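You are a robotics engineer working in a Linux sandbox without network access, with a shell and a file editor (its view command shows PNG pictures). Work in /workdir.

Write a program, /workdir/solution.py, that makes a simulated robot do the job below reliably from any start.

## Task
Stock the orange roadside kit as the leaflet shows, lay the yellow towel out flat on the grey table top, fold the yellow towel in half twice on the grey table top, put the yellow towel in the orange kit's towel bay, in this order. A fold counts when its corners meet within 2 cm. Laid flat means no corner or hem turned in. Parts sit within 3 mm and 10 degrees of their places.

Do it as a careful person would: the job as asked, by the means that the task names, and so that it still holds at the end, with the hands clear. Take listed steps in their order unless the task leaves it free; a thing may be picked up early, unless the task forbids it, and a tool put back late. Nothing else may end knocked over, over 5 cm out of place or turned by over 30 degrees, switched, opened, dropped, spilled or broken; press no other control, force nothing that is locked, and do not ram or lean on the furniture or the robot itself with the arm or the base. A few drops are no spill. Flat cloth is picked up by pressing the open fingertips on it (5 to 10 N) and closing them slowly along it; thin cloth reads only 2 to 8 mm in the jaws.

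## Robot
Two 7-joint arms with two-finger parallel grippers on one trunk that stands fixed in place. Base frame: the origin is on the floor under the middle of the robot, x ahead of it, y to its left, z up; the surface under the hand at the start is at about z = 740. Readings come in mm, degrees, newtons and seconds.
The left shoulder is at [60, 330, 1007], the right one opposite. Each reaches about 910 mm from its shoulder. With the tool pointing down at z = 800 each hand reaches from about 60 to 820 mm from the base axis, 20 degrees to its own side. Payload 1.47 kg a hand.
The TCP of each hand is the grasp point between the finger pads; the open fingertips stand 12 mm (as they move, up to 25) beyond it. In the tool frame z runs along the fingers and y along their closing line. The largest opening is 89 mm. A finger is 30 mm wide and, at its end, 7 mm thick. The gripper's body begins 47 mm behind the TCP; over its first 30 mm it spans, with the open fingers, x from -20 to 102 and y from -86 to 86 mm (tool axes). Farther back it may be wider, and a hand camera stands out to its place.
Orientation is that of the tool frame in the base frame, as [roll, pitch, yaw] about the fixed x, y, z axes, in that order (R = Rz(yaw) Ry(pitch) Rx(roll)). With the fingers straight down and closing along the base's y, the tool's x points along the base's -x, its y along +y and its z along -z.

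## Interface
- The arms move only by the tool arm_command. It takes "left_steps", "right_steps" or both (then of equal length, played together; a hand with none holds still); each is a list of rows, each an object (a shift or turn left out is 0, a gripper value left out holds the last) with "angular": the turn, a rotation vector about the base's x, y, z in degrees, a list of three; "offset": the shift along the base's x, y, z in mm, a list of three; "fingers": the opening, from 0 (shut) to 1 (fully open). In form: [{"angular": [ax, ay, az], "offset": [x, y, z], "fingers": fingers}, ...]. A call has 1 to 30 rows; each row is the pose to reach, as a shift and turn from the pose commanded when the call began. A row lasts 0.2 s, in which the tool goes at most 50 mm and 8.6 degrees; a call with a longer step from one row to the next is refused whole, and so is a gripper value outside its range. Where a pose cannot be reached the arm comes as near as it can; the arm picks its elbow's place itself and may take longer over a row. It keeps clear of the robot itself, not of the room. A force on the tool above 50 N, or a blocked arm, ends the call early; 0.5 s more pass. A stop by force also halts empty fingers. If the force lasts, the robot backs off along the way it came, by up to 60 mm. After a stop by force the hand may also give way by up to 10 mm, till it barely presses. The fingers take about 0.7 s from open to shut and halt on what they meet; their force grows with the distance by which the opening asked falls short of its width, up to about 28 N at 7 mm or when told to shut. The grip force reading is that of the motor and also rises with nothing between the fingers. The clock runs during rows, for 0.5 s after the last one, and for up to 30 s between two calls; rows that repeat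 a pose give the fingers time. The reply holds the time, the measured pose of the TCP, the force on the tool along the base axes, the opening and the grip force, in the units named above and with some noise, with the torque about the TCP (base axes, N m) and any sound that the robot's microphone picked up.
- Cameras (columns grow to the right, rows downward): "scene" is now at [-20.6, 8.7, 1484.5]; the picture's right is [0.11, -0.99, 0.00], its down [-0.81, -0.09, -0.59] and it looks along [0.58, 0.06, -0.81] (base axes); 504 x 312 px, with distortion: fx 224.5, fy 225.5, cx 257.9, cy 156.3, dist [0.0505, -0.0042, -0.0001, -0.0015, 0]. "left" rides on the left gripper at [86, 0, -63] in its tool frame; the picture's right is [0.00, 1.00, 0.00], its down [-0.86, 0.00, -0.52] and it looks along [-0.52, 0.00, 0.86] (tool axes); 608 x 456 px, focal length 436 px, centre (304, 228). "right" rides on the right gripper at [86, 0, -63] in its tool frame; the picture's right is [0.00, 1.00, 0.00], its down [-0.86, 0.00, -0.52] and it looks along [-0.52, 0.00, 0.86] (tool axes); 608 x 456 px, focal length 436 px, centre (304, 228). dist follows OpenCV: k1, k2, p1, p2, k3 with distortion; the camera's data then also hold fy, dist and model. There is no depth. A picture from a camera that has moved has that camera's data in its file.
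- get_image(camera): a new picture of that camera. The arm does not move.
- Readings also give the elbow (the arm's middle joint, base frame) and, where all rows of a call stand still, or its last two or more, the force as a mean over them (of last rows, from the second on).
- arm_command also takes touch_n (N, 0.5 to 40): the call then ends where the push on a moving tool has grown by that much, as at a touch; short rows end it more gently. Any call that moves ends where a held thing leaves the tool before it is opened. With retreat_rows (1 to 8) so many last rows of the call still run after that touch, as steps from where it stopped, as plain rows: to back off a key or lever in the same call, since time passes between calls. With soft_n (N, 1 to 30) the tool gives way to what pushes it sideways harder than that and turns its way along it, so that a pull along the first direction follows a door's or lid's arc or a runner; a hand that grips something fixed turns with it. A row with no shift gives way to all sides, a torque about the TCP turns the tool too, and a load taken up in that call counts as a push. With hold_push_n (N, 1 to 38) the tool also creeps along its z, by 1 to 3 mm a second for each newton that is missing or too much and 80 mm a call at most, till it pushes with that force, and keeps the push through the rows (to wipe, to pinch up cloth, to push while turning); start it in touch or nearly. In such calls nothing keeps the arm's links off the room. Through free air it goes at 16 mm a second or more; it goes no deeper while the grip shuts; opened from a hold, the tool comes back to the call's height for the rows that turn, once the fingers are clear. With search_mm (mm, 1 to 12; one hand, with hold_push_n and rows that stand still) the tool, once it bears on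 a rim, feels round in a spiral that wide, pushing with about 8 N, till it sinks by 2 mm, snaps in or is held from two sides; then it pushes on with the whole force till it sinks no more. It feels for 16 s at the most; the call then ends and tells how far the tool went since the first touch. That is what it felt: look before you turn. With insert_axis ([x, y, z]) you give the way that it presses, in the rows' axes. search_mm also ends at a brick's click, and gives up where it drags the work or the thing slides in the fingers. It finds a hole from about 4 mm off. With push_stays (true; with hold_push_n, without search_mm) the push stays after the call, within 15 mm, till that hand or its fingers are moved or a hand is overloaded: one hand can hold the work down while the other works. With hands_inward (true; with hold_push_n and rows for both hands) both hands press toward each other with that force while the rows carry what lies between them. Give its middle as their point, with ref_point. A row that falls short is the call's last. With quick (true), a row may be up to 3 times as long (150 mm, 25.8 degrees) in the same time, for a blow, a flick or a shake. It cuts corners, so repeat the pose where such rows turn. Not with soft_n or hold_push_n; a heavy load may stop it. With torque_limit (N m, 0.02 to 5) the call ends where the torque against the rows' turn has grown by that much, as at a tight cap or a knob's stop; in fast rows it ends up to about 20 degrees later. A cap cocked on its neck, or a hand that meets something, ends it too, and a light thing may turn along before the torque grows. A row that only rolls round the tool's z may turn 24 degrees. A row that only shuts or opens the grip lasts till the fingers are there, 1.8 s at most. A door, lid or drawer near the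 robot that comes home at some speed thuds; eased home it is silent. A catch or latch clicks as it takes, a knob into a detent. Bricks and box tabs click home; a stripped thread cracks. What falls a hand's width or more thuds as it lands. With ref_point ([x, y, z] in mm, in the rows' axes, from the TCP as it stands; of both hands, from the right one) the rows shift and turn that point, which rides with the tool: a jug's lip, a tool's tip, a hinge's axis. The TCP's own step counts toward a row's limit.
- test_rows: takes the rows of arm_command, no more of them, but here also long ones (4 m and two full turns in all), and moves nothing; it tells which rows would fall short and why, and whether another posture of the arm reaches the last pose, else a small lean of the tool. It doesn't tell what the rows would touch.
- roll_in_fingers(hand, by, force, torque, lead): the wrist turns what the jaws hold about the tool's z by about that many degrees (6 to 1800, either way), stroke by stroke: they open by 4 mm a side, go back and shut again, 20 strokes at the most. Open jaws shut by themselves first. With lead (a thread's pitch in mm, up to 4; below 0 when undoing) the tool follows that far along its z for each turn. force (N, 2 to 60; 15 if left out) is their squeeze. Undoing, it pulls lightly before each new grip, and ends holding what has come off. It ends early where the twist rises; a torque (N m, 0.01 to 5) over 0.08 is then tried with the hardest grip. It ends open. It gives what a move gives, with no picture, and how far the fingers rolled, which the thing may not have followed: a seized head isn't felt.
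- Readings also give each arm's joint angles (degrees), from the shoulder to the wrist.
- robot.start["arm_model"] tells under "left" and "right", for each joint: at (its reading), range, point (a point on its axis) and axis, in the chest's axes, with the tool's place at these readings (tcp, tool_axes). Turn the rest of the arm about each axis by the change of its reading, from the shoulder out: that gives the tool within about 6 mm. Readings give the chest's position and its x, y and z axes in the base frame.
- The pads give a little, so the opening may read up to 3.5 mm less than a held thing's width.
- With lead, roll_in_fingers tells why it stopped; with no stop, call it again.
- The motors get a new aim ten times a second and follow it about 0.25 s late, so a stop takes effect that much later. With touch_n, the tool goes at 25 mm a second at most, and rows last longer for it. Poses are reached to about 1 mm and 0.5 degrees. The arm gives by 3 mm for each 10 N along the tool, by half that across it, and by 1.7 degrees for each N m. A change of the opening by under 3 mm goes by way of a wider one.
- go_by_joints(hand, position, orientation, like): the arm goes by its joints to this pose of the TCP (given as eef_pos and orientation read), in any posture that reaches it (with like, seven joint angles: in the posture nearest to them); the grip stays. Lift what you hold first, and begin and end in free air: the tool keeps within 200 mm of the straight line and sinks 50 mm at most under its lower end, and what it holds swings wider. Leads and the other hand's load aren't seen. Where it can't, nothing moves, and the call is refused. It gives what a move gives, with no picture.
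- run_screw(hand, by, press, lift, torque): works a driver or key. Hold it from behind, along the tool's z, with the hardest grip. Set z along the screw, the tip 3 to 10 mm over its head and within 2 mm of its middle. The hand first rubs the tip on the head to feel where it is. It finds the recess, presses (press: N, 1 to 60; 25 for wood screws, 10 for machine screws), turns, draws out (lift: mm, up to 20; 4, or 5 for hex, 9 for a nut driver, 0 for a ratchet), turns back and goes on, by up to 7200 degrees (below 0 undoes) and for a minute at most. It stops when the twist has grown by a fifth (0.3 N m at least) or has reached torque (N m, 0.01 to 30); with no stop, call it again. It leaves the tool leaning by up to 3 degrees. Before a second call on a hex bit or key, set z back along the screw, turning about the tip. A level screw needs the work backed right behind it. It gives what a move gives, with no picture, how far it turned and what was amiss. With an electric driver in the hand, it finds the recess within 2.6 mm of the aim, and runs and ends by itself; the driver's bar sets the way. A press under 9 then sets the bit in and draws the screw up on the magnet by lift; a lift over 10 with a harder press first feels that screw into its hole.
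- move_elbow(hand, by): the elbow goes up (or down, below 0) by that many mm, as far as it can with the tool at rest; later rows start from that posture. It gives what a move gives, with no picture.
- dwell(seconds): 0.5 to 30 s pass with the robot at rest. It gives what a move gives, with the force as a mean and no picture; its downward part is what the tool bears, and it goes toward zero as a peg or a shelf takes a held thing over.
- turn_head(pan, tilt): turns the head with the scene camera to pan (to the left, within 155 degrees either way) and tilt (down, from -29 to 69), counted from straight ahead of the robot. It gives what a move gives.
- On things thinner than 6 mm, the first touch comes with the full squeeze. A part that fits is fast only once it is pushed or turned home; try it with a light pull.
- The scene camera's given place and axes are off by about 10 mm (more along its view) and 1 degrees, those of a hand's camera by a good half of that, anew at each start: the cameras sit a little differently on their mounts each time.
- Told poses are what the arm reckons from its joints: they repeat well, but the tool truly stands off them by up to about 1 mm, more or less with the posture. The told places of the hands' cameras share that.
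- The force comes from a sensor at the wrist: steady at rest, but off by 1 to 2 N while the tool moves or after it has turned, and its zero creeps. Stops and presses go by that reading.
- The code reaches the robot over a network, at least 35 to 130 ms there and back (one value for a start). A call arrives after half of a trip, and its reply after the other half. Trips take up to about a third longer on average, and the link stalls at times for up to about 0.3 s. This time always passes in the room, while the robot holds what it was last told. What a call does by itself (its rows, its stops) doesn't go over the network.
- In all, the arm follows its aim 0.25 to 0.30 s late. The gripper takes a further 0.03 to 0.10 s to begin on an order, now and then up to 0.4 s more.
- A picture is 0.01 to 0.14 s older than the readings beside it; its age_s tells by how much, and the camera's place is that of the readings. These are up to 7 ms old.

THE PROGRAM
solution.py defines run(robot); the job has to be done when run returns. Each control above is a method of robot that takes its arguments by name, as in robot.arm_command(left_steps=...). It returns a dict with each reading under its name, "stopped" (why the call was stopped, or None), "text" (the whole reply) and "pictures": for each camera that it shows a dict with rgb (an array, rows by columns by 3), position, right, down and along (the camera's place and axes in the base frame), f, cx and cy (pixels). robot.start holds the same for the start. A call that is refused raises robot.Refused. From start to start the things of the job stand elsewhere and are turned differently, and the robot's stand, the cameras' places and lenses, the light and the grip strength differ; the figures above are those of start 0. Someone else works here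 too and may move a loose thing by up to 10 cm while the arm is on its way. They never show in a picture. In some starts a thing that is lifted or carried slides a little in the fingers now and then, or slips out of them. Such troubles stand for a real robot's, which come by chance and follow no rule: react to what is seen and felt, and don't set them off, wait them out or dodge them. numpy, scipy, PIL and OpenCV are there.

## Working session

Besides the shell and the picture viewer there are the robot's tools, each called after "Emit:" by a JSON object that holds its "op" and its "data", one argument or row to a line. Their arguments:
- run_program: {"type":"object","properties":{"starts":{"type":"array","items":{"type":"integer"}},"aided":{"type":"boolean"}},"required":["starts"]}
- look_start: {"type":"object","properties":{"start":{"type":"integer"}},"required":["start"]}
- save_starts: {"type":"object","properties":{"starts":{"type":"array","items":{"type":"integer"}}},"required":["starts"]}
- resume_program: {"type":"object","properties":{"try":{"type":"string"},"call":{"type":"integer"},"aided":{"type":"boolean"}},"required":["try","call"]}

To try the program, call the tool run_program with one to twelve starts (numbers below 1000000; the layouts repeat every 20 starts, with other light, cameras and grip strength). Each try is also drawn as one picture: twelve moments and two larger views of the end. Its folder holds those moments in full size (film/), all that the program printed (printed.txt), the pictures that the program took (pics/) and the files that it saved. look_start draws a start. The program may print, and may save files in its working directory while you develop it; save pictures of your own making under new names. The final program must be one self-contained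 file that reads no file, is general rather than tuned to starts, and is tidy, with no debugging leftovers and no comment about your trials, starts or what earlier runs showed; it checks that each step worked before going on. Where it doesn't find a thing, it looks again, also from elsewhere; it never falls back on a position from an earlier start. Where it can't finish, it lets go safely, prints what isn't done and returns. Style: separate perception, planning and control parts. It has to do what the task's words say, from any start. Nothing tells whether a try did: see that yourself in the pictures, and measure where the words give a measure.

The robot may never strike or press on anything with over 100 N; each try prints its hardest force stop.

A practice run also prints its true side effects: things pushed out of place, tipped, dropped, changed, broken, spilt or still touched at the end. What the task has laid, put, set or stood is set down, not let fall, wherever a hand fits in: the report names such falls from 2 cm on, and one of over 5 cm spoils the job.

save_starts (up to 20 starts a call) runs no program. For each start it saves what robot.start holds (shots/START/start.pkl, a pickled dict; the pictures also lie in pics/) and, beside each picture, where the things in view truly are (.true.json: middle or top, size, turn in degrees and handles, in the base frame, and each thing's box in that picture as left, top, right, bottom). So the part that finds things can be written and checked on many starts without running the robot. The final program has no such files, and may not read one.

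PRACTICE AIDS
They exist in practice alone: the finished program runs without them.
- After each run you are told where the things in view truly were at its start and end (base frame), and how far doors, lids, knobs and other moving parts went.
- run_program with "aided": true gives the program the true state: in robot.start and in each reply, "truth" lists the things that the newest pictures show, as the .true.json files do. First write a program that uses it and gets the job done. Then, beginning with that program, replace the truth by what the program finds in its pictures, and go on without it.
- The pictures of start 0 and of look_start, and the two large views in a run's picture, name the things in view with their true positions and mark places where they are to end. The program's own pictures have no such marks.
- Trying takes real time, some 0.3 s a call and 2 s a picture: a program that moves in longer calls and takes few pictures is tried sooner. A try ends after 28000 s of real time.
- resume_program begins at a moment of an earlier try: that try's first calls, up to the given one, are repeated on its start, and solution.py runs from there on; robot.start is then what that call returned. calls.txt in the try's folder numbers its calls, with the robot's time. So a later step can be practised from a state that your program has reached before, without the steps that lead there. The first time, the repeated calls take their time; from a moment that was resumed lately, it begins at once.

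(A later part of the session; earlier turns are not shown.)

```bash
cd /workdir && cat src/f2_towelplan.py src/j_job.py
```

```text
# =============================================================================
# Planning: the towel
# =============================================================================

@dataclass(frozen=True)
class Pinch:
    """The openings through which pressed fingertips gather cloth, and the widths of a good grip."""
    openings: tuple
    widths: tuple


@dataclass(frozen=True)
class Grip:
    spot: np.ndarray
    yaw: float


CORNER_PINCH = Pinch((52, 39, 26, 13), (1.3, 18.0))
HEM_PINCH = Pinch((50, 37, 25, 12), (1.4, 3.6))
CREASE_PINCH = Pinch((48, 36, 24, 12), (2.5, 9.0))
ARCH_PINCH = Pinch((33, 23, 13), (5.5, 9.5))
CREASED_ARCH_PINCH = Pinch((33, 23, 13), (4.1, 9.5))
CREASE_SCOOP = Pinch((44, 33, 22, 12), (2.2, 12.0))
PINCH_PUSH, WIPE_PUSH, WIPE_OPENING = 10.0, 3.0, 12.0
ARCHING_DRAWS, ARCH_DEPTH = (13, 7, 7, 7), 7.7

# A stroke is a list of (way along the table, height of the TCP above it, lean of the wrist along the way).
LAY = ((-150, 290, 0), (-120, 258, 0), (-70, 238, 0), (40, 115, 0), (96, 50, 0), (86, 34, 0), (104, 34, 0))
FIRST_FOLD = ((-120, 170, 0), (-95, 140, 0), (-40, 122, 0), (65, 33, 35))
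SECOND_FOLD = ((-240, 180, 0), (-225, 150, 0), (-150, 122, 12), (-95, 90, 30), (-48, 55, 42), (0, 32, 42))
SHORT_TRAIL = ((-130, 440, 0), (-130, 380, 0), (100, 34, 0))
LONG_TRAIL = ((-255, 440, 0), (-255, 395, 0), (160, 34, 0))
STOW = ((-170, 60, 30), (-60, 60, 30), (66, 40, 30))


def stroke(grips, origin, way, points, slack=25.0, splay=0.0):
    """Hand poses for a stroke; the grips give each hand's offset from the line and its yaw, `splay` parts the wrists."""
    return {hand: [leaned(hand, Pose(at_height(origin + grip.spot + along(way) * run, TABLE_Z + height),
                                     turn(at_height(along(way + 90) * lean, 0)) @ tool_axes(grip.yaw, -splay * lean)), slack)
                   for run, height, lean in points]
            for hand, grip in grips.items()}


def hanging_path(grips, middle, way):
    """Hand poses that lift two grips and swing them side by side, to where a laying stroke begins."""
    frame, hang = grip_frame(grips), middle + along(way) * LAY[0][0]
    paths = {hand: [] for hand in grips}
    for share, height in ((0, 110), (0.33, 220), (0.67, 300), (1, 335)):
        stage = Box(frame.centre + (hang - frame.centre) * share, frame.yaw * (1 - share))
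        for hand, grip in in_frame(grips, frame).items():
            pose = Pose(at_height(stage.apply(grip.spot), TABLE_Z + height), tool_axes(stage.yaw + grip.yaw))
            paths[hand].append(leaned(hand, pose))
    return paths


def freest_lane(sheet, bench):
    """The y at which the table between the board and the tray is freest of the towel and of the parts."""
    taken = np.r_[sheet.outline[:, 1], bench.tray.corners[:, 1], [part.centre[1] for part in bench.parts]]
    return max(np.arange(bench.board.centre[1], bench.tray.corners[:, 1].min(), 10),
               key=lambda y: min(np.abs(taken - y).min(), 70) - abs(y - bench.middle[1]) / 12)


def trailing_path(hand, grip, sheet, bench, middle, ways, points):
    """Hand poses that lift the whole towel by one grip, and trail it down across a spot the way that is easiest."""
    def ease(path):
        room = clearance(path[-1].raised(TABLE_Z + 22), hand_boxes(60), bench.obstacles())
        fits = can_pinch(hand, Grip(path[-1].p[:2], tool_yaw(path[-1].R)), bench, 66)
        return min(posture(hand, pose).slack for pose in path) + 10 * room + 200 * fits

    paths = (stroke({hand: Grip(middle, yaw)}, 0.0, way, points, -math.inf)[hand] for way in ways for yaw in (0, 75, -75))
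    lift = stroke({hand: Grip(sheet.box.centre, grip.yaw)}, 0.0, 0, ((0, 200, 0), (0, points[0][1], 0)))[hand]
    return lift + [leaned(hand, pose) for pose in max(paths, key=ease)]


def side_views(box):
    """For each hand, a pose from which it looks aslant at the two corners on its own side."""
    return {hand: viewing(at_height(box.apply([0, SIDE[hand] * (box.size[1] / 2 + 90)]), TABLE_Z), -90 * SIDE[hand], 60, 310)
            for hand in HANDS}


def first_fold_path(grips, bench):
    return stroke(grips, bench.middle, 0, FIRST_FOLD)


def second_fold_path(grips, bench):
    """The hands are too close to lean for reach, so the stroke runs where both arms reach all of it."""
    def ease(paths):
        arms = [posture(hand, pose) for hand in HANDS for pose in paths[hand]]
        return min(min(arm.slack, 4 * (172 - abs(arm.roll)), 45) for arm in arms) - paths["left"][-1].p[1] / 10

    ends = itertools.product(bench.front + np.array([120, 100]),
                             np.arange(bench.board.corners[:, 1].max() + 170, bench.tray.corners[:, 1].min(), 5))
    return max((stroke(grips, np.array(end), 90, SECOND_FOLD, -math.inf, 0.14) for end in ends), key=ease)


def abreast(grips, span):
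    return {hand: Grip(np.array([0.0, SIDE[hand] * span / 2]), grip.yaw) for hand, grip in grips.items()}


def in_frame(grips, box):
    return {hand: Grip(box.local(grip.spot), grip.yaw - box.yaw) for hand, grip in grips.items()}


def apart(grips):
    return cv2.intersectConvexConvex(*(footprint(grip.spot, grip.yaw) for grip in grips.values()))[0] == 0


def lead_in(grips):
    """Where hands that end close together come in from; the left one from farther out, so that its elbow yields well."""
    left, right = grips["left"], grips["right"]
    line = unit(left.spot - right.spot)
    farther = 4 + max(-220 * line[1], (540 - left.spot[0]) * line[0], 0)
    return {"left": Grip(left.spot + line * farther + [0, 50], left.yaw), "right": Grip(right.spot - [0, 170], right.yaw)}


def above(grips, bench, height):
    return {hand: leaned(hand, Pose(at_height(grip.spot, bench.floor(grip.spot) + height), tool_axes(grip.yaw)), 5)
            for hand, grip in grips.items()}


def can_pinch(hand, grip, bench, opening=52.0):
    pose = Pose(at_height(grip.spot, TABLE_Z + 25), tool_axes(grip.yaw))
    tips = Box(grip.spot, grip.yaw, np.array([36.0, opening + 20])).corners
    return (posture(hand, pose).slack > 6 and abs(wrist_roll(hand, grip.spot, grip.yaw)) < 165
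            and np.ptp(bench.floor(tips)) < 1 and tips[:, 0].min() > bench.front - 8
            and clearance(pose, hand_boxes(opening), bench.obstacles()) > 5)


def can_hang(grips, bench):
    """Whether the wrists can roll far enough to bring the hands side by side."""
    for (hand, grip), run in itertools.product(grips.items(), (-150, 150)):
        swing = wrap(azimuth(hand, bench.middle + [run, 120 * SIDE[hand]]) - azimuth(hand, grip.spot))
        if abs(wrist_roll(hand, grip.spot, grip.yaw) - grip_frame(grips).yaw - swing) > 168:
            return False
    return True


def corner_grips(corner, body):
    """Both ways to pinch a corner: along the edge that runs with `body` if it is square, else along its middle."""
    if 62 < corner.angle < 118 and corner.runs.min() > 35:
        side = along(heading(corner.inward) + 45 * np.sign(across(corner.inward) @ body))
        spot = corner.tip + side * 36 + across(side) * 18 * np.sign(across(side) @ corner.inward)
        spot = spot + corner.inward * (corner.bluntness - 20 if 20 < corner.bluntness < 99 else 0)
    else:
        side = body if angle_between(corner.inward, body) < 40 else corner.inward
        spot = corner.tip + corner.inward * 12 + side * 22
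    return [Grip(spot, wrap(heading(side) + way)) for way in (90, -90)]


def hem_likeness(sheet, right, left, drawn):
    """How much two corners look like the ends of one hem, with the cloth on one side of them.

    A hem trails behind a corner that has just been `drawn` from one spot to another.
    """
    length, line = norm(left.tip - right.tip), unit(left.tip - right.tip)
    beside = (sheet.outline - right.tip) @ across(line)
    score = np.interp(length, (0, 255, 280, 308, 330), (0, 65, 100, 100, 30)) - 0.6 * min(beside.max(), -beside.min())
    for corner, toward in ((right, line), (left, -line)):
        astray = min(angle_between(edge, toward) for edge in corner.edges)
        score += np.clip(corner.merit, -15, 80) * np.interp(astray, (12, 35), (1.0, 0.5))
        if drawn and norm(corner.tip - drawn[1]) < 65:
            score += np.interp(angle_between(toward, drawn[0] - drawn[1]), (22, 52), (100, 25))
    return score


def spreading_grips(sheet, bench, tried, drawn):
    """The pair of grips that promises to open the towel most; a pair round a middle already `tried` counts for less."""
    choices = []
    for right, left in itertools.permutations(sheet.corners, 2):
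        line = unit(left.tip - right.tip)
        skew = abs(wrap(heading(line) - 90))
        if skew > 100:
            continue
        body = across(line) * np.sign((sheet.outline.mean(axis=0) - right.tip) @ across(line))
        likeness = hem_likeness(sheet, right, left, drawn) - 0.1 * skew
        for pair in itertools.product(corner_grips(left, body), corner_grips(right, body)):
            grips = dict(zip(HANDS, pair))
            repeats = sum(norm(grip_frame(grips).centre - middle) < 45 for middle in tried)
            awkward = sum(max(abs(wrist_roll(hand, grip.spot, grip.yaw)) - 135, 0) / 3
                          + 3 * along(grip.yaw) @ line for hand, grip in grips.items())
            choices.append((likeness - 35 * repeats - awkward, grips))
    for score, grips in sorted(choices, key=lambda choice: -choice[0]):
        if apart(grips) and can_hang(grips, bench) and all(can_pinch(hand, grip, bench) for hand, grip in grips.items()):
            return score, grips
    return -math.inf, None


def drawing_grips(sheet, bench, tried):
    """For a heap: a hand, its grip on the best corner, and that grip drawn out to a corner of the work space."""
    choices = []
    for corner, hand in itertools.product(sheet.corners, HANDS):
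        outward = min((50 * SIDE[hand], 130 * SIDE[hand]), key=lambda way: corner.inward @ along(way))
        swing = wrap(outward - heading(-corner.inward))
        for grip in corner_grips(corner, corner.edges[0]) + corner_grips(corner, corner.edges[1]):
            goal = Grip(Box(bench.middle + along(outward) * 210, swing).apply(grip.spot - corner.tip), grip.yaw + swing)
            if can_pinch(hand, grip, bench) and can_pinch(hand, goal, bench):
                repeats = sum(norm(grip.spot - spot) < 45 for spot in tried)
                awkward = abs(swing) / 4 + abs(wrap(grip.yaw - 90 * SIDE[hand])) / 30
                gain = norm(goal.spot - sheet.box.centre) - norm(grip.spot - sheet.box.centre)
                choices.append((corner.merit + min(gain, 60) - 35 * repeats - awkward, hand, grip, goal))
    return max(choices, key=lambda choice: choice[0])[1:] if choices else None


def wiping_grips(sheet, index, axis, bench):
    """The hand that wipes along a hem into a corner, both hands' first grips, and the wiper's last spot."""
    tip, gap = sheet.box.corners[index], sheet.gaps[index]
    inward = (-np.sign(sheet.box.local(tip))[:, None] * sheet.box.axes)[[axis, 1 - axis]]
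    first, last, hold = tip + np.array([(1.5 * gap + 48, 14 + gap / 3), (11, 13), (262, 24)]) @ inward
    leftward = np.array([0, 1] if axis else [np.sign(tip[1]), 0])
    wiper = "left" if (first - hold) @ leftward > 0 else "right"
    way = heading(inward[0])
    for yaw in sorted((way + 90, way - 90), key=lambda yaw: abs(wrap(yaw))) + [way + 180]:
        for hold_yaw in (way, way + 90, way - 90):
            grips = {wiper: Grip(first, yaw), OTHER[wiper]: Grip(hold, hold_yaw)}
            if (apart(grips) and can_pinch(wiper, Grip(last, yaw), bench, WIPE_OPENING)
                    and all(can_pinch(hand, grip, bench, WIPE_OPENING) for hand, grip in grips.items())):
                return wiper, grips, last
    return None


def grip_frame(grips):
    """The frame whose y runs from the right grip to the left one."""
    right, left = grips["right"].spot, grips["left"].spot
    return Box((right + left) / 2, wrap(heading(left - right) - 90))


def first_fold_grips(box):
    """On both side hems, with the cameras turned away from the kit."""
    return {hand: Grip(box.apply([0, SIDE[hand] * (box.size[1] / 2 - 16)]), box.yaw - 90) for hand in HANDS}


def second_fold_grips(box):
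    """Left on the crease and right on the hems, as near together as the backs of the hands allow."""
    near = 20 - box.size[0] / 2
    return {"left": Grip(box.apply([near + 125, 0]), box.yaw), "right": Grip(box.apply([near, 0]), box.yaw + 180)}


def scoop_grip(box):
    """One finger on the folded towel, the other on the table beyond its crease."""
    return {"left": Grip(box.apply([0, box.size[1] / 2 - 6]), box.yaw)}


# =============================================================================
# Control: the job
# =============================================================================

TOWEL_STEPS = ["lay the towel out flat", "fold the towel twice", "put the towel in its bay"]
MOST_SETBACKS, MOST_REPEATS, MOST_SECONDS = 24, 6, 6000


class Job:
    """Takes the steps in their order, and starts over from a new survey when one has not worked."""

    def __init__(self, robot):
        self.rig = Rig(robot)
        self.surveyor = Surveyor(self.rig)
        self.folder = Folder(self.rig)
        self.covered = set()
        self.stocked, self.towel_steps = False, 0

    @property
    def undone(self):
        return ["stock the kit"] * (not self.stocked) + TOWEL_STEPS[self.towel_steps:]

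    def stock(self):
        """Take the leaflet's steps one by one, with a survey before and after each."""
        for _ in range(6):
            bench, empty = self.surveyor.survey()
            self.folder.bench, self.stocked = replace(bench, towel=None), not empty
            if self.stocked:
                return
            covered_before, self.covered = self.covered, under_towel(empty, bench)
            holes = [hole for hole in empty if hole.step == empty[0].step]
            if not Stocker(self.rig, bench).stock(holes):
                if covered_before & under_towel(holes, bench):
                    self.covered = set()
                    self.folder.move_aside()
                raise Trouble(f"no {holes[0].name} is in sight and within reach")
        raise Trouble("a part does not sit in its hole")

    def attempt(self):
        """The kit comes first, and is checked once more when the towel is in it."""
        self.stock()
        if self.undone:
            self.towel_steps = 0
            sheet = self.folder.spread()
            self.towel_steps = 1
            sheet = self.folder.fold(self.folder.fold(sheet, 1), 2)
            self.towel_steps = 2
            self.folder.stow(sheet)
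            self.towel_steps = 3
            self.stock()

    def park_hands(self):
        for hand in HANDS:
            self.rig.park(hand)


def run(robot):
    job, setbacks = Job(robot), []
    while job.undone:
        stuck = len(setbacks) >= MOST_REPEATS and len(set(setbacks[-MOST_REPEATS:])) == 1
        if stuck or len(setbacks) >= MOST_SETBACKS or job.rig.reading["time_s"] > MOST_SECONDS:
            print(f"Not done: {', '.join(job.undone)}.")
            return
        for action in (job.attempt, job.folder.put_down, job.park_hands):
            try:
                action()
            except (Trouble, robot.Refused) as trouble:
                setbacks.append(str(trouble))
                print(f"Setback: {trouble}.")
    print("The job is done.")
```

```bash
cd /workdir && cat src/d1_towelsee.py
```

```text
# =============================================================================
# Perception: the towel
# =============================================================================

CLOTH_Z = TABLE_Z + 2
TOWEL_SIDE = 294.0
SLIGHT_CURL, SET_CURL = 6.3, 14.0


@dataclass
class Corner:
    """Where two edges of an outline meet or would meet: their directions, straight runs and the cloth's shortfall."""
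    tip: np.ndarray
    edges: np.ndarray
    runs: np.ndarray
    bluntness: float
    roughness: float = 0.0

    @property
    def angle(self):
        return angle_between(*self.edges)

    @property
    def inward(self):
        return unit(self.edges.sum(axis=0))

    @property
    def merit(self):
        """Above zero for what looks like one of the cloth's own corners, lying flat."""
        return (min(self.runs.min(), 80) - 2 * abs(self.angle - 92) - min(4 * self.bluntness, 8 + self.bluntness / 2)
                - 25 * self.roughness)


@dataclass
class Sheet:
    """The towel as it lies: its outline, whether all of that was seen, the box that fits its sides, and
    how much the cloth curls up at each corner of that box."""
    outline: np.ndarray
    whole: bool
    corners: list
    box: Box
    curls: tuple = (0.0,) * 4

    @property
    def share(self):
        return cv2.contourArea(np.float32(self.outline)) / TOWEL_SIDE ** 2

    @property
    def overhang(self):
        return max(outside_by(self.box.corners, point) for point in self.outline)

    @property
    def dent(self):
        hull = cv2.convexHull(np.float32(self.outline))[:, 0]
        return -min(outside_by(hull, point) for point in self.outline)

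    @property
    def gaps(self):
        """How far the cloth stays away from each corner of its box."""
        return np.array([outside_by(self.outline, corner) for corner in self.box.corners])

    @property
    def tips(self):
        """Where the hems would meet near each corner of the box."""
        tips = []
        for xy, gap in zip(self.box.corners, self.gaps):
            offsets = np.abs(Box(xy, self.box.yaw).local(self.outline))
            ring = np.abs(np.hypot(*offsets.T) - 1.6 * gap - 40) < 27
            sides = [self.outline[ring & (offsets.argmax(axis=1) == axis)] for axis in (0, 1)]
            tip = crossing(*map(fit_line, sides)) if min(map(len, sides)) > 4 else xy
            tips.append(tip if norm(tip - xy) < 2 * gap + 5 else xy)
        return np.array(tips)

    def flaws(self, most_curl=SET_CURL):
        """Corners that are turned in, curl or end a pleated hem, each with the box's axis along which to wipe."""
        tips, gaps, curled = self.tips, self.gaps, np.greater(self.curls, most_curl)
        flaws = {k: 1 for k in range(4) if outside_by(self.outline, tips[k]) > 10 or curled[k]}
        for k, ends in enumerate(((0, 1), (1, 2), (2, 3), (3, 0))):
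            if norm(tips[ends[0]] - tips[ends[1]]) < TOWEL_SIDE - 16:
                flaws[max(ends, key=gaps.item)] = k % 2
        return flaws


def towel_mask(view):
    yellow = (view.yellow > 0.52) & (view.red > -0.05) & (view.red < 0.36) & view.clear
    yellow = cv2.morphologyEx(np.uint8(yellow), cv2.MORPH_CLOSE, np.ones((5, 5), np.uint8))
    return ndimage.binary_fill_holes(yellow)


def fit_line(points):
    """A point on the line through the points, and its direction from first to last."""
    middle = points.mean(axis=0)
    direction = np.linalg.svd(points - middle, full_matrices=False)[2][0]
    return middle, direction * np.sign(direction @ (points[-1] - points[0]) + 1e-9)


def crossing(line, other):
    (p, u), (q, v) = line, other
    return p + u * ((q - p) @ across(v)) / (u @ across(v) + 1e-9)


def straight_run(points):
    length = 6
    while length < len(points):
        chord = across(unit(points[length] - points[0]))
        if np.abs((points[:length] - points[0]) @ chord).max() > 1.2 + 0.05 * length:
            break
        length += 1
    return 2.0 * (length + 2)


def corner_between(outline, first, last, span):
    """The corner of the edges that leave an outline's samples `first` and `last`, judged from `span` samples."""
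    steps = np.arange(3, min(170, len(outline) // 2))
    sides = [outline[(first - steps) % len(outline)], outline[(last + steps) % len(outline)]]
    lines = [fit_line(side[:span]) for side in sides]
    tip = crossing(*lines)
    return Corner(tip, np.array([line[1] for line in lines]), np.array([straight_run(side) for side in sides]),
                  abs(outside_by(outline, tip)))


def sharp_corners(outline):
    back, ahead = np.roll(outline, 9, axis=0) - outline, np.roll(outline, -9, axis=0) - outline
    sharpness = (back * ahead).sum(axis=1) / (np.linalg.norm(back, axis=1) * np.linalg.norm(ahead, axis=1) + 1e-9)
    for i in np.flatnonzero((sharpness == ndimage.maximum_filter1d(sharpness, 15, mode="wrap")) & (sharpness > -0.75)):
        if outside_by(outline, outline[i] + (back[i] + ahead[i]) / 2) < 0:
            corner = corner_between(outline, i, i, 12)
            yield corner if corner.bluntness < 4 else replace(corner, tip=outline[i], bluntness=8.0)


def cut_corners(outline):
    """Square corners that are cut short by a dog-ear."""
    vertices = cv2.approxPolyDP(np.float32(outline), 4.5, True)[:, 0]
    ends = sorted(np.linalg.norm(outline - vertex, axis=1).argmin() for vertex in vertices)
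    edges = [(a, b) for a, b in zip(ends, ends[1:] + ends[:1]) if norm(outline[a] - outline[b]) > 55]
    for (_, first), (last, _) in itertools.permutations(edges, 2):
        if 0 < (last - first) % len(outline) < 60:
            corner = corner_between(outline, first, last, 36)
            if corner.merit > 25 and 4 < outside_by(outline, corner.tip) < 50:
                yield corner


def find_corners(outline):
    corners = []
    for corner in sorted([*sharp_corners(outline), *cut_corners(outline)], key=lambda corner: -corner.merit):
        if all(norm(corner.tip - other.tip) > 15 + 1.8 * other.bluntness for other in corners):
            corners.append(corner)
    return corners


def fit_box(outline):
    """The box through the middle stretches of an outline's four sides."""
    yaw = wrap(cv2.minAreaRect(np.float32(outline))[2], 90)
    for _ in range(3):
        axes = np.array([along(yaw), along(yaw + 90)])
        local = outline @ axes.T
        size = np.ptp(local, axis=0)
        scaled = 2 * (local - local.min(axis=0)) / size - 1
        limits, slants = np.zeros((2, 2)), []
        for k, (end, sign) in itertools.product((0, 1), enumerate((-1, 1))):
            side = local[(np.abs(scaled[:, 1 - k]) < 0.7) & (sign * scaled[:, k] > 0)]
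            if len(side) < 8:
                limits[k, end] = sign * (sign * local[:, k]).max()
                continue
            limits[k, end] = np.median(side[:, k])
            slants.append(((2 * k - 1) * np.polyfit(side[:, 1 - k], side[:, k], 1)[0], size[1 - k] ** 2))
        box = Box(limits.mean(axis=1) @ axes, yaw, limits[:, 1] - limits[:, 0])
        if slants:
            slopes, weights = zip(*slants)
            yaw += float(np.clip(math.degrees(np.average(slopes, weights=weights)), -3, 3))
    return box


def roughness(view, shading, corner):
    """From 0 to 1: how plainly hems or wrinkles show inside a corner."""
    steps = np.dstack(np.meshgrid(*[np.arange(8, 90, 1.5)] * 2))
    points = np.dstack([corner.tip + steps @ corner.edges, np.full(steps.shape[:2], CLOTH_Z)])
    slopes = cv2.remap(shading, np.float32(view.project(points)), None, cv2.INTER_LINEAR)
    return float(np.interp(np.percentile(slopes, 97.5), (0.008, 0.022), (0, 1)))


def find_towel(view, z=CLOTH_Z):
    mask = np.uint8(towel_mask(view))
    contours, _ = cv2.findContours(mask, cv2.RETR_EXTERNAL, cv2.CHAIN_APPROX_NONE)
    if not contours:
        return None
    pixels = ndimage.gaussian_filter1d(np.float64(max(contours, key=cv2.contourArea)[:, 0]), 1.0, axis=0, mode="wrap")
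    outline = resample(view.on_plane(pixels, z)[:, :2])
    if len(outline) < 100 or cv2.contourArea(np.float32(outline)) < 3000:
        return None
    margin = cv2.erode(np.uint8(view.clear), np.ones((7, 7), np.uint8), borderValue=0)
    whole = bool(margin[tuple(np.int32(pixels).T[::-1])].all())
    shading = (ndimage.gaussian_gradient_magnitude(np.log(np.float32(view.rgb[..., :2]).mean(axis=2) + 8), 2.0)
               * cv2.erode(mask, np.ones((15, 15), np.uint8)))
    corners = [replace(corner, roughness=roughness(view, shading, corner)) for corner in find_corners(outline)
               if view.shows([at_height(corner.tip + 12 * along(way), z) for way in range(0, 360, 45)]).all()]
    return Sheet(outline, whole, corners, fit_box(outline))


def corner_shortfalls(sheet, view):
    """How far the cloth seems to stop short of each corner; seen from beyond its own side, a raised corner does."""
    seen = replace(find_towel(view) or sheet, box=sheet.box)
    return tuple(outside_by(seen.outline, tip) for tip in seen.tips)


def with_curls(sheet, right_view, left_view):
    return replace(sheet, curls=corner_shortfalls(sheet, right_view)[:2] + corner_shortfalls(sheet, left_view)[2:])


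def arch_depth(view, frame):
    """How deep a notch an arch makes in the outline of a hem that runs across just ahead of a frame's origin."""
    ahead, aside = np.arange(2, 50, 0.5), np.arange(-45, 45.1, 0.5)
    points = frame.apply(np.dstack(np.meshgrid(ahead, aside)))
    pixels = view.project(np.dstack([points, np.full(points.shape[:2], CLOTH_Z)]))
    yellow = cv2.remap(np.float32(view.yellow), np.float32(pixels), None, cv2.INTER_LINEAR)
    cloth = yellow > np.percentile(yellow, (25, 88)).mean()
    hem = ndimage.median_filter((cloth * ahead).max(axis=1), 7)
    notch = np.minimum(np.maximum.accumulate(hem), np.maximum.accumulate(hem[::-1])[::-1]) - hem
    return float(notch[np.abs(aside) < 10].max())


def lies_open(sheet):
    return sheet.share > 0.88 and sheet.box.size.min() > TOWEL_SIDE - 14 and sheet.gaps.max() < 45


def lies_flat(sheet):
    return sheet.share > 0.955 and sheet.box.size.min() > TOWEL_SIDE - 10 and sheet.dent < 13 and not sheet.flaws()


def seeming_folds(sheet):
    """How many times a towel seems to be folded, however untidily."""
    return next((folds for folds in (1, 2) if sheet.share < 0.6 / folds
                 and np.abs(sheet.box.size - TOWEL_SIDE / np.array([2, folds])).max() < 30), 0)


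def by_free_corners(sheet):
    """The sheet without those corners of its outline that the folds have made."""
    folds = seeming_folds(sheet)
    free = [corner for corner in sheet.corners if (sheet.box.local(corner.tip)[:folds] < -30).all()]
    return replace(sheet, corners=free or sheet.corners)


def by_corners_near(sheet, spot):
    """The sheet with only the corners at one of its ends."""
    nearest = min((norm(corner.tip - spot) for corner in sheet.corners), default=0)
    return replace(sheet, corners=[corner for corner in sheet.corners if norm(corner.tip - spot) < nearest + 25])


def lies_folded(sheet, folds):
    """A ply that is short on one side sticks out on the other, so a tight outline means that the corners meet."""
    excess = sheet.box.size - TOWEL_SIDE / np.array([2, folds])
    overhang, gap = {1: (8, 14), 2: (4.1, 9)}[folds]
    return -10 < excess.min() and excess.max() < 7 and sheet.overhang < overhang and sheet.gaps.max() < gap
```

```bash
cd /workdir && cat dev/curl.py; python dev/curl.py 2>&1 | tail -70; cat dev/ct.py; cat dev/mix.py; ls -d runs/* 2>/dev/null | tail -3; ls
```

```text
exec(open('/workdir/dev/lib.py').read())
import os,multiprocessing as mp
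def one(r):
    D=[d for d in shots(r) if d['stack'] and d['stack'][-1].startswith('look') and d['stack'][0].startswith(('spread','fold','stow')) and sthing(d,'towel')]
    o=[];ims=[]
    for d in D:
        K=np.array(sthing(d,'towel')['own_corners']); v=sview(d); sh=find_towel(v); st=d['stack'][-2]
        if st.startswith(('fold','stow')):
            dd=np.linalg.norm(K[:,None]-K,axis=2); o.append(f"|{st[-1]}:{dd[dd<200].max():.0f}"); continue
        if len(ims)<4:
            im=part_tile(v,K[3],half=70,n=120); cv2.circle(im,(60,60),2,(255,0,0),-1); cv2.putText(im,f"{r[1:3]}_{r[9:]} z{K[3,2]-740:.0f}",(2,12),0,0.4,(255,0,255),1); ims.append(im)
        if sh.share>.93:
            fl=[]
            for c in range(4):
                k=np.linalg.norm(sh.tips-K[c,:2],axis=1).argmin(); e=norm(sh.tips[k]-K[c,:2])
                if e>9 or K[c,2]>747: fl.append(f"{c}{['nR','fR','fL','nL'][k]}z{K[c,2]-740:.0f}d{e:.0f}")
            o.append(('W' if st=='smooth' else '')+'['+' '.join(fl)+']')
        else: o.append(f"{sh.share*100:.0f}i{-outside_by(sh.outline,K[3]):.0f}")
    return r[1:3]+'_'+r[9:]+' '+' '.join(o),ims
R=[os.path.basename(r) for r in sorted(glob.glob('/workdir/runs/06[01]_start*')+glob.glob('/workdir/runs/059_start*'))]
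out=[x for x in mp.Pool(4).map(one,R) if len(x[1])==4]
for t,_ in out: print(t[:330])
sheet([i for _,ims in out for i in ims],12)
59_200 33i22 60i20 80i3 [3fLz17d11] |1:32 |2:27 |2:15 |w:10
59_203 36i14 51i11 73i5 [] |1:10 |2:13 |w:7
59_205 35i40 65i28 83i-4 [] |1:5 20i-1 26i8 30i3 32i4 33i6 35i14 39i14 43i22 39i14 39i15 41i11 40i-4 44i-1 38i-5 37i-4
59_207 34i11 53i11 83i-2 [] |1:11 |2:9 |2:34 26i2 21i7 25i44 30i59 47i10 48i10 68i10 68i9 81i10 [3nLz16d13] |1:23
59_208 34i37 41i35 35i38 58i35 71i-1 [] |1:5 |2:10 |w:5
59_212 33i-2 59i-3 39i-3 37i-2 53i-6 79i20 [2nRz9d3] |1:5 |2:14 |w:7
59_213 36i23 52i22 60i-3 [1fRz1d27] W[1fRz1d26] W[1fRz1d28] 87i1 [1fRz11d18] W[1fRz12d6] |1:28 |2:25 |w:25
59_215 39i-12 40i2 29i28 28i14 43i16 43i13 36i-2 41i-1 37i21 47i28 80i38 80i22 [] |1:9 |2:14
59_218 36i50 56i49 45i-2 43i-0 37i-2 36i-3 31i-4 30i-4 35i-3 48i-3 75i-3 [] |1:2 19i-1 19i-2 29i-3
60_10 36i41 49i39 80i-2 [] 87i-0 [] |1:2 |2:12 26i-1 31i-2 26i16 34i2 34i2 49i11 52i38 47i-3 69i66 69i68 86i2 [2fLz1d67 3fRz8d3] W[2fLz1d39] W[2fLz1d37]
60_15 35i38 44i38 86i-2 [] |1:5 |2:16 26i-0 54i23 54i23 58i22 64i9 [1fRz33d6 3nLz1d22] W[1fRz32d5 3nLz1d22] W[3nLz1d22] 85i24 [3nLz16d10] |1:22 50i8 55i26 78i1 []
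60_221 34i-1 34i23 36i49 53i-1 84i1 [3nLz22d32] W[3nLz20d14] W[3nLz19d12] |1:25 |2:26 49i3 50i12
60_225 35i39 71i33 87i-1 [] |1:3 51i1 87i-3 [] |1:3 |2:13 |w:6
60_238 36i48 58i47 54i49 92i-4 [1fRz1d25] W[1fRz1d22] W[1fRz1d22] 87i1 [1fRz11d21] W[1fRz14d9] |1:4 |2:9 |w:7
60_26 35i33 53i29 84i-2 [] |1:5 |2:14 25i1 33i-4 38i44 45i-5 45i-5 51i-7 51i-5 55i-2 45i-3 54i-2 80i13 76i-4 [1nRz3d10 2nLz3d19 3fLz13d1]
60_30 36i43 50i40 70i36 [3fLz1d32] W[3fLz2d47] 86i8 [3nRz14d28] [3nRz14d27] [3nRz14d27] [3nRz14d27] [3nRz14d29]
60_35 34i38 42i37 70i-1 [] |1:5 |2:14 26i0 35i-4 46i-4 35i51 34i51 42i-3 57i-2 29i-3 31i-6 24i-2 42i13 42i13 45i2
60_46 35i33 55i29 84i-1 [] |1:6 |2:14 25i-2 38i-3 38i-3 82i-2 [] [] 87i1 [] W[] |1:5 51i3 86i-3 [] |1:6 |2:14 26i2
60_50 36i42 46i38 74i-4 [1nRz13d11] |1:20 |2:32 27i1 31i5 26i-3 60i27 60i27 64i17 92i4 [3nRz1d39] W[3nRz1d36] W[3nRz1d50] 84i5 [3fLz12d27] W[3fLz20d14] |1:4 50i-3 84i10 84i-3
60_6 35i34 52i28 82i-2 [] |1:6 |2:17 25i-1 36i-4 36i-5 39i-4 40i-5 43i0 38i15 30i15 26i28 37i0 29i23 37i37 37i37 46i-5 41i6
61_240 33i21 67i20 85i4 [3fLz11d22] W[3fLz14d21] 80i8 [2nRz1d11 3nLz1d29] W[3nLz1d25] W[3nLz1d25] W[3nLz1d25] 87i6 [2fRz2d25 3fLz9d13] 90i2 [3fLz14d7] W[3fLz15d9] |1:5 |2:12 |w:10
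61_244 34i12 39i12 85i7 88i6 [3nLz13d21] W[3nLz18d13] W[3nLz18d12] |1:19 |2:37 |w:6
61_246 35i29 54i29 85i-2 [] |1:6 |2:15 |w:7
61_247 34i12 52i10 85i-4 [2fRz1d10] W[] W[] |1:7 49i0 29i23 26i13 36i-3 43i3 43i3 43i10 41i12 53i10 84i11 [1fLz13d13 3nRz1d27] W[1fLz11d5 3nRz1d27] 84i6 [0fLz1d12 3fRz10d28] W[3fRz16d13] |1:29
61_249 34i17 49i18 55i-3 55i-3 65i-2 [] |1:8 |2:17 |w:6
61_250 36i42 48i40 59i26 88i8 [1nRz1d26 3fLz1d22] W[1nRz1d30 3fLz1d22] W[1nRz1d28 3fLz1d22] 87i3 [1fRz13d14 3nLz10d20] W[1fRz13d14 3nLz11d6] W[1fRz11d5 3nLz11d7] |1:14 |2:32 |w:7
61_251 37i38 23i14 20i25 25i13 33i-2 47i12 47i12 44i57 44i48 42i12 80i24 [3fRz1d46] W[3fRz1d49] 86i5 84i14 [3nRz24d29] W[3nRz9d6] 81i16 [] |1:9 |2:15 |w:11
61_254 35i36 52i37 86i-3 [] |1:6 |2:16 |w:11
61_256 36i43 59i41 68i35 [] |1:9 |2:13 |w:7
61_257 35i47 63i41 87i-1 [] |1:4 50i-4 48i-1 48i5 54i6 91i-0 92i-1 W[] |1:10 49i-3 31i2 33i4 33i6 32i13 33i17 29i6
61_259 37i33 55i23 72i-5 [1nRz11d14] W[1nRz9d8] W[1nRz9d8] |1:13 50i-2 54i17 54i16 53i1 58i-3 86i11 81i6 92i11 74i8 [2nRz1d17] 74i9 [3fLz15d9] W[3fLz12d3] |1:5
trace(Folder,'spread shake_out trail draw_out smooth wipe fold stow unpinch put_down relay')
trace(Folder,'look',sheet_text)
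_pinch=Folder.pinch
def _p(self,grips,how):
    ok=_pinch(self,grips,how); log('PINCH',how.openings,{h:(g.spot.round(1).tolist(),round(g.yaw),self.rig.width(h)) for h,g in grips.items()},'' if ok else 'BAD')
    return ok
Folder.pinch=_p
_abreast=abreast
def abreast(g,span):
    log('ABREAST',round(span)); return _abreast(g,span)
_ps=Folder.pinch_strip
def _p2(self,grips):
    ok=_ps(self,grips); self.rig.picture('right'); log('PINCH',ARCH_PINCH.openings,{h:(g.spot.round(1).tolist(),round(g.yaw),self.rig.width(h)) for h,g in grips.items()},'' if ok else 'BAD')
    return ok
Folder.pinch_strip=_p2
_ad=arch_depth
def arch_depth(*a):
    r=_ad(*a); log('ARCH',r); return r
_cs=corner_shortfalls
def corner_shortfalls(sh,v):
    r=_cs(sh,v); t=Spy.me.thing('towel'); K=np.array(t['own_corners']) if t else None; left=v.pose.p[1]>sh.box.centre[1]
    log('SHORT',*[f"{r[k]:.1f}"+(f"/z{K[np.linalg.norm(K[:,:2]-sh.tips[k],axis=1).argmin(),2]-740:.0f}" if t else '') for k in((2,3) if left else(0,1))]); return r
trace(Folder,'move_aside')
_LAY=np.array([[508.0, 128.0], [535.0, -19.0], [508.0, -25.0], [500.0, 96.0], [552.0, 80.0], [388.0, 157.0], [482.0, -18.0], [456.0, 60.0], [574.0, 102.0], [594.0, 135.0], [518.0, -73.0], [619.0, -20.0], [489.0, 49.0], [485.0, -50.0], [475.0, 70.0], [463.0, -67.0], [484.0, 86.0], [552.0, 106.0], [472.0, 93.0], [500.0, 49.0]])
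_run=run
def _cloth(S):
    rig=Rig(S); globals()['find_parts']=lambda *a:[]
    bench,_=Surveyor(rig).survey(); F=Folder(rig); F.bench=replace(bench,towel=None)
    for t in range(5):
        try:
            sheet=F.fold(F.spread(),1)
            if t!=1: F.fold(sheet,2)
        except (Trouble,S.Refused) as e:
            print(e); F.put_down()
            for h in HANDS: rig.park(h)
def _mix(robot):
    S=Spy(robot); lay=np.linalg.norm(_LAY-np.mean(S.thing('towel')['own_corners'],axis=0)[:2],axis=1).argmin()
    (_cloth if lay in(6,10,15) else _run)(S)
Spy.real=2800
run=limited(1800)(_mix)
runs/061_start256
runs/061_start257
runs/061_start259
dev
pics
runs
shots
solution.py
src
start0
```

```bash
cd /workdir; cat dev/lib.py; cat src/g_rig.py
```

```text
import glob,pickle,sys
exec('\n'.join(open(f).read() for f in sorted(glob.glob('/workdir/src/*.py'))))
np.set_printoptions(precision=1,suppress=True,linewidth=200)
CAL=pickle.load(open('/workdir/dev/cal004.pkl','rb'))
S4=[3,5,7,10,11,12,13,15,17,18]
def data(s): return pickle.load(open(f'/workdir/runs/004_start{s}/data.pkl','rb'))
import functools
data=functools.cache(data)
@functools.cache
def _grey(run,cam): return Lens({'rgb':cv2.imread(f'/workdir/runs/{run}/pics/000_{cam}.png')[...,::-1]}).grey
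class L_:
    def __init__(s,grey,error): s.grey=np.float32(grey); s.error=np.array(error,float)
def view(s,d): return View(d['pic'],L_(_grey(f'004_start{s}',d['hand']),CAL.get((s,d['hand']),np.zeros(6))),d['hand']!='scene')
def up(im): return np.ascontiguousarray(np.swapaxes(im,0,1)[::-1,::-1])
def sheet(ims,cols,name='/tmp/m.png'):
    h=max(i.shape[0] for i in ims); w=max(i.shape[1] for i in ims); out=np.zeros((h*-(-len(ims)//cols),w*cols,3),np.uint8)
    for k,i in enumerate(ims): out[k//cols*h:k//cols*h+i.shape[0],k%cols*w:k%cols*w+i.shape[1]]=i if i.ndim==3 else i[...,None]
    cv2.imwrite(name,out[...,::-1])
def shots(run):
    f=open(f'/workdir/runs/{run}/shots.pkl','rb'); out=[]
    while True:
        try: out.append(dict(pickle.load(f),run=run))
        except Exception: return out
def sview(d): return View(d['pic'],L_(d['grey'] if 'grey' in d else _grey(d['run'],d['cam']),d['lens']),d['cam']!='scene')
def sthing(d,n): return next((t for t in d['truth'] or [] if t['name'].endswith(n)),None)
def towel_tile(d,label='',half=230,step=1.7):
    v=sview(d); t=sthing(d,'towel'); sh=find_towel(v); c=t['centre'] if t else sh.box.centre if sh else v.on_plane(v.centre,742)
    p=Plan(c,half,742,step); im=up(p.sample(v,v.rgb)); n=im.shape[0]-1; Q=lambda xy:np.int32(n-p.to_cells(xy)[::-1]).tolist()
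    for i,k in enumerate(t['own_corners'] if t else []): q=Q(v.on_plane(v.project(k),742)); cv2.putText(im,str(i),(q[0]-3,q[1]+4),0,0.4,(0,0,255),1)
    for k in sh.corners if sh else []:
        q=Q(k.tip); cv2.circle(im,q,2,(255,0,0),-1)
        if k.merit>0: cv2.putText(im,f'{k.merit:.0f}',(q[0]+6,q[1]-6),0,0.33,(0,0,0),1)
    cv2.putText(im,f"{label}#{d['n']}",(2,12),0,0.42,(255,0,255),1); return im
S36=[100,101,102,103,104,105,107,108,111,112,113,115]
@functools.lru_cache(2)
def run36(s):
    "dict tag -> list of (View, shot); parts under ('part',i); plus truth"
    D=shots(f'036_start{s}'); L={d['cam']:d['lens'] for d in D}; out={}
    for d in D:
        d['lens']=L[d['cam']]; t=d['stack'][0]
        key=(t,d['cam']) if isinstance(t,str) else ('part',t[1]['name'],tuple(t[1]['centre'])) if t[0]=='part' else t
        out.setdefault(key,[]).append(sview(d))
    return out,pickle.load(open(f'/workdir/runs/036_start{s}/known.pkl','rb'))
def known(K,n): return next((t for k,t in K.items() if k[0].endswith(n)),None)
def part_tile(v,c,p=None,shade=None,half=42,n=170):
    h=half/v.mm_per_pixel(c); u=v.project(c); g=np.dstack(np.meshgrid(*[np.linspace(-h,h,n)]*2))+u
    im=cv2.remap(v.rgb,np.float32(g),None,cv2.INTER_CUBIC) if not shade else np.uint8(255*np.nan_to_num(v.shade(shade,g,0.3),nan=.5))[...,None].repeat(3,2)
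    for sh,*r in p.kind.pieces if p else []:
        H=cv2.convexHull(np.float32(v.project(p.frame.apply(ring_points(tuple(r))))))[:,0]
        for q in resample(H,count=30): cv2.circle(im,np.int32(np.rint((q-u+h)/(2*h)*(n-1))).tolist(),0,(255,0,255),-1)
    return im
def surveys(run,D=None):
    "yields (n, rough, close, wide, shots)"
    D=D or shots(run); G=[]
    for d in D:
        if d['stack']==['survey']:
            if d['cam']=='scene' and (not G or G[-1][-1]['cam']!='scene'): G.append([])
            G[-1].append(d)
    L={d['cam']:d['lens'] for d in D}
    for g in G:
        if len(g)<21: continue
        V={h:[sview(dict(d,lens=L[h])) for d in g if d['cam']==h] for h in('left','right','scene')}
        f=lambda p,c,s:find_pattern(p,V['scene'][-1:],Box(np.array(c,float),0,s),330,36)
        rough=Bench(f(TRAY_RIM,(500,350),TRAY_SIZE),f(BOARD,(480,-260),BOARD_SIZE),f(LEAFLET,(720,50),(0,0)))
        yield g[0]['n'],rough,{h:V[h][:4] for h in HANDS},{h:V[h][4:] for h in HANDS},g
def ptext(p): return 'NONE' if not p else f"{p.name} {p.centre} t{p.tilt:.0f} h{heading(p.axis):.0f} s{p.score:.2f}"
def true_bench(s):
    import json
    T=[t for f in glob.glob(f'/workdir/shots/{s%20}/pics/*.true.json') for t in (lambda j:j if isinstance(j,list) else j.get('things',j))(json.load(open(f)))]
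    if not any(t['name'].endswith('board') for t in T): T.append(dict(name='board',centre=np.array(next(t for t in T if t['name'].endswith('tray'))['centre'])-[12,610,0],yaw=-90))
    g=lambda n,size:(lambda t:Box(np.array(t['centre'][:2]),t['yaw']+90,size))(next(t for t in T if t['name'].endswith(n))); l=g('leaflet',(0,0)) if any(t['name'].endswith('leaflet') for t in T) else Box(g('tray',0).centre+[300,-300],0)
    B=Bench(g('tray',TRAY_SIZE),g('board',BOARD_SIZE),Box(l.apply([-96.5,0]),l.yaw)); B.parts=[seated_part(h,B.tray) for h in HOLES]
    B.corners=np.array(next(t for t in T if t['name'].endswith('towel'))['own_corners']); return B

def heaps(): return {k:Sheet(o,w,[Corner(*c) for c in C],fit_box(o)) for k,(o,w,C) in sorted(pickle.load(open('/workdir/dev/heaps.pkl','rb')).items())}
# =============================================================================
# Control: the robot
# =============================================================================

GIVE_PER_NEWTON = 0.3
TURN_PER_TORQUE = 1.9


class Trouble(Exception):
    """A step did not work; the message says which."""


class Rig:
    """The robot's controls in terms of poses, with the last readings."""

    def __init__(self, robot):
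        self.robot = robot
        self.reading = robot.start
        self.aim = {hand: self.pose(hand) for hand in HANDS}
        self.lens = {camera: Lens(picture) for camera, picture in robot.start["pictures"].items()}
        self.zero = {hand: np.zeros(6) for hand in HANDS}
        self.roll_sign = {}
        for hand in HANDS:
            model = robot.start["arm_model"][hand]
            self.roll_sign[hand] = -np.sign(np.dot(model["axis"][6], self.aim[hand].R[:, 2]))

    def pose(self, hand):
        axes = Rotation.from_euler("xyz", self.reading[hand + "_orientation"], degrees=True)
        return Pose(np.array(self.reading[hand + "_eef_pos"], float), axes.as_matrix())

    def width(self, hand):
        return self.reading[hand + "_width"]

    def is_pinching(self, hand):
        return 0.6 < self.width(hand) < 18 and self.reading[hand + "_gripper_force"] > 5

    def wrench(self, hand):
        return np.r_[self.reading[hand + "_contact_force"], self.reading[hand + "_moment"]] - self.zero[hand]

    def force(self, hand):
        return self.wrench(hand)[:3]

    def rocking(self, hand):
        """The torque (N m) by which one fingertip bears more than the other."""
        force, moment = self.wrench(hand).reshape(2, 3) @ self.pose(hand).R
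        return moment[0] + force[1] * tip_length(self.width(hand)) / 1000

    def bearing_point(self, hand, z):
        """How far beside the TCP the load bears on something at height z."""
        force, moment = self.wrench(hand).reshape(2, 3)
        return np.cross(UP, 1000 * moment - np.cross(UP * (z - self.pose(hand).p[2]), force)) / max(force[2], 1)

    def tare(self, hands):
        for hand in hands:
            self.zero[hand] = self.zero[hand] + self.wrench(hand)

    def push_reading(self, hands, push):
        """What the sensors read when the tools truly push that hard."""
        return float(np.clip(push - np.mean([self.zero[hand][:3] @ self.aim[hand].R[:, 2] for hand in hands]), 1, 38))

    def joints(self, hand):
        return np.array(self.reading[hand + "_joint angles"], float)

    def roll(self, hand):
        return self.roll_sign[hand] * self.joints(hand)[6]

    def turn_head(self, pan, tilt):
        self.reading = self.robot.turn_head(pan=pan, tilt=tilt)

    def picture(self, camera):
        reply = self.robot.get_image(camera=camera)
        return View(reply["pictures"][camera], self.lens[camera], camera in HANDS)

    def rows(self, hand, path):
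        aim = self.aim[hand]
        return [{"offset": (pose.p - aim.p).tolist(), "angular": rotvec_of(pose.R @ aim.R.T).tolist()}
                for pose in path]

    def play(self, paths, openings=None, **options):
        """Run pose lists of equal length, with one opening (mm) a row; gives the reason of a stop."""
        first, count = 0, len(next(iter(paths.values())))
        while first < count:
            size = min(self._rows_in_call(hand, path[first:first + 30]) for hand, path in paths.items())
            chunks = {hand: path[first:first + size] for hand, path in paths.items()}
            steps = {hand + "_steps": self.rows(hand, chunk) for hand, chunk in chunks.items()}
            for rows in steps.values():
                for row, opening in zip(rows, [] if openings is None else openings[first:]):
                    row["fingers"] = float(np.clip(opening / FULL_OPENING, 0, 1))
            self.reading = self.robot.arm_command(**steps, **options)
            stopped = self.reading["stopped"] or next((key for key in self.reading if "out of reach" in key), None)
            for hand, chunk in chunks.items():
                self._note_aim(hand, chunk[-1], "hold_push_n" in options)
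            if stopped:
                return stopped
            first += size
        return None

    def _rows_in_call(self, hand, path):
        """A call's turn is kept under half a turn, where rotation vectors flip."""
        return next((k for k, pose in enumerate(path) if k and norm(rotvec_of(pose.R @ self.aim[hand].R.T)) > 160), len(path))

    def _note_aim(self, hand, asked, pushed=False):
        """Rows count from the commanded pose, which lies deeper than the measured one under a push."""
        now = self.pose(hand)
        push = -self.force(hand) @ now.R[:, 2]
        if pushed or (push > 3 and (asked.p - now.p) @ now.R[:, 2] > 1):
            now = now.shifted(now.R[:, 2] * GIVE_PER_NEWTON * max(push, 0))
        keep_place = not pushed and norm(now.p - asked.p) < 1.6
        keep_turn = norm(rotvec_of(now.R @ asked.R.T)) < (2.0 if pushed else 0.9)
        self.aim[hand] = Pose(asked.p if keep_place else now.p, asked.R if keep_turn else now.R)

    def is_at(self, hand, pose, within=6.0):
        now = self.pose(hand)
        return norm(now.p - pose.p) < within and norm(rotvec_of(now.R @ pose.R.T)) < within / 2

    def _yaw_change(self, hand, start, goal, roll):
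        """The way round that keeps the last joint near its middle, and that joint's angle after it."""
        swing = wrap(azimuth(hand, goal.p) - azimuth(hand, start.p))
        change = wrap(tool_yaw(goal.R) - tool_yaw(start.R))
        if abs(roll + change - swing) > 195:
            change -= 360 * np.sign(roll + change - swing)
        return change, roll + change - swing

    def glide(self, goals, speed=45.0, spin=8.0, opening=None, rest=0, **options):
        """Move on straight legs through each hand's pose or poses, at mm and degrees a row."""
        legs = {hand: goal if isinstance(goal, list) else [goal] for hand, goal in goals.items()}
        paths = {hand: [] for hand in goals}
        rolls = {hand: self.roll(hand) for hand in goals}
        for ends in zip(*legs.values()):
            moves, count = {}, 1
            for hand, end in zip(legs, ends):
                start = paths[hand][-1] if paths[hand] else self.aim[hand]
                yaw, rolls[hand] = self._yaw_change(hand, start, end, rolls[hand])
                lean = rotvec_of(turn([0, 0, -yaw]) @ end.R @ start.R.T)
                moves[hand] = start, end.p - start.p, yaw, lean
                count = max(count, math.ceil(max(norm(end.p - start.p) / speed, norm(lean + UP * yaw) / spin)))
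            for hand, (start, shift, yaw, lean) in moves.items():
                paths[hand] += [Pose(start.p + shift * t, turn(UP * yaw * t) @ turn(lean * t) @ start.R)
                                for t in np.arange(1, count + 1) / count]
        paths = {hand: path + path[-1:] * rest for hand, path in paths.items()}
        if speed > 49 or spin > 8.4:
            options["quick"] = True
        count = len(next(iter(paths.values())))
        return self.play(paths, None if opening is None else [opening] * count, **options)

    def shift(self, hand, offset, **options):
        return self.glide({hand: self.aim[hand].shifted(offset)}, **options)

    def fingers(self, hands, openings, **options):
        return self.play({hand: [self.aim[hand]] * len(openings) for hand in hands}, list(openings), **options)

    def bear(self, hands, opening, push, rows=1, drift=0.0):
        """Keep the fingertips pressed down at an opening, and turn the hands so that both tips share the load."""
        paths = {hand: [Pose(self.aim[hand].p + drift,
                             self.aim[hand].R @ turn([TURN_PER_TORQUE * self.rocking(hand), 0, 0]))] * rows
                 for hand in hands}
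        return self.play(paths, [opening] * rows, hold_push_n=self.push_reading(hands, push))

    def rest(self, seconds=0.5):
        self.reading = self.robot.dwell(seconds=seconds)

    def repose(self, hand, pose):
        """Go by the joints to a pose, with the elbow up and the wrist mid-range; tells if that was possible."""
        angles = Rotation.from_matrix(pose.R).as_euler("xyz", degrees=True)
        try:
            self.reading = self.robot.go_by_joints(hand=hand, position=pose.p.tolist(),
                                                   orientation=angles.tolist(), like=easy_joints(hand, pose))
        except self.robot.Refused:
            return False
        self._note_aim(hand, pose)
        return True

    def move(self, goals, **options):
        """Glide, and take any stop as trouble."""
        stopped = self.glide(goals, **options)
        if stopped:
            raise Trouble(f"a move ended early: {stopped}")

    def is_twisted(self, hand, roll=None):
        """Whether the elbow has wandered, or would wander while the wrist rolls to a given angle."""
        joints = self.joints(hand)
        return abs(joints[2]) > 45 or abs(joints[4]) > 60 or (roll is not None and abs(self.roll(hand) - roll) > 135)

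    def travel(self, goals, opening=None, rest=0):
        """Go briskly through free air; an arm that is twisted or cannot follow is first put into its easy posture."""
        rolls = {hand: wrist_roll(hand, goal.p, tool_yaw(goal.R)) for hand, goal in goals.items()}
        for hand in goals:
            if self.is_twisted(hand, rolls[hand]):
                self.park(hand, rolls[hand])
        stopped = self.glide(goals, speed=70, spin=16, opening=opening, rest=rest)
        if stopped or any(abs(self.joints(hand)[2]) > 95 for hand in goals):
            for hand in goals:
                self.park(hand, rolls[hand], by_joints=True)
            self.move(goals, speed=70, spin=16, opening=opening, rest=rest)

    def park(self, hand, roll=0.0, by_joints=False):
        place = np.array([380.0, 520.0 * SIDE[hand], 1040.0])
        home = Pose(place, tool_axes(azimuth(hand, place) + roll))
        if self.aim[hand].p[2] < 900:
            self.glide({hand: leaned(hand, self.aim[hand].raised(930))}, speed=70, spin=16)
        if by_joints or self.is_twisted(hand, roll):
            if norm(self.aim[hand].p - place) > 150:
                swing = turn(UP * wrap(azimuth(hand, place) - azimuth(hand, self.aim[hand].p)))
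                self.glide({hand: Pose(place, tool_axes(tool_yaw(swing @ self.aim[hand].R)))}, speed=70, spin=16)
            if self.repose(hand, home):
                return
        if not self.is_at(hand, home) and self.glide({hand: home}, speed=70, spin=16):
            self.repose(hand, home)
```

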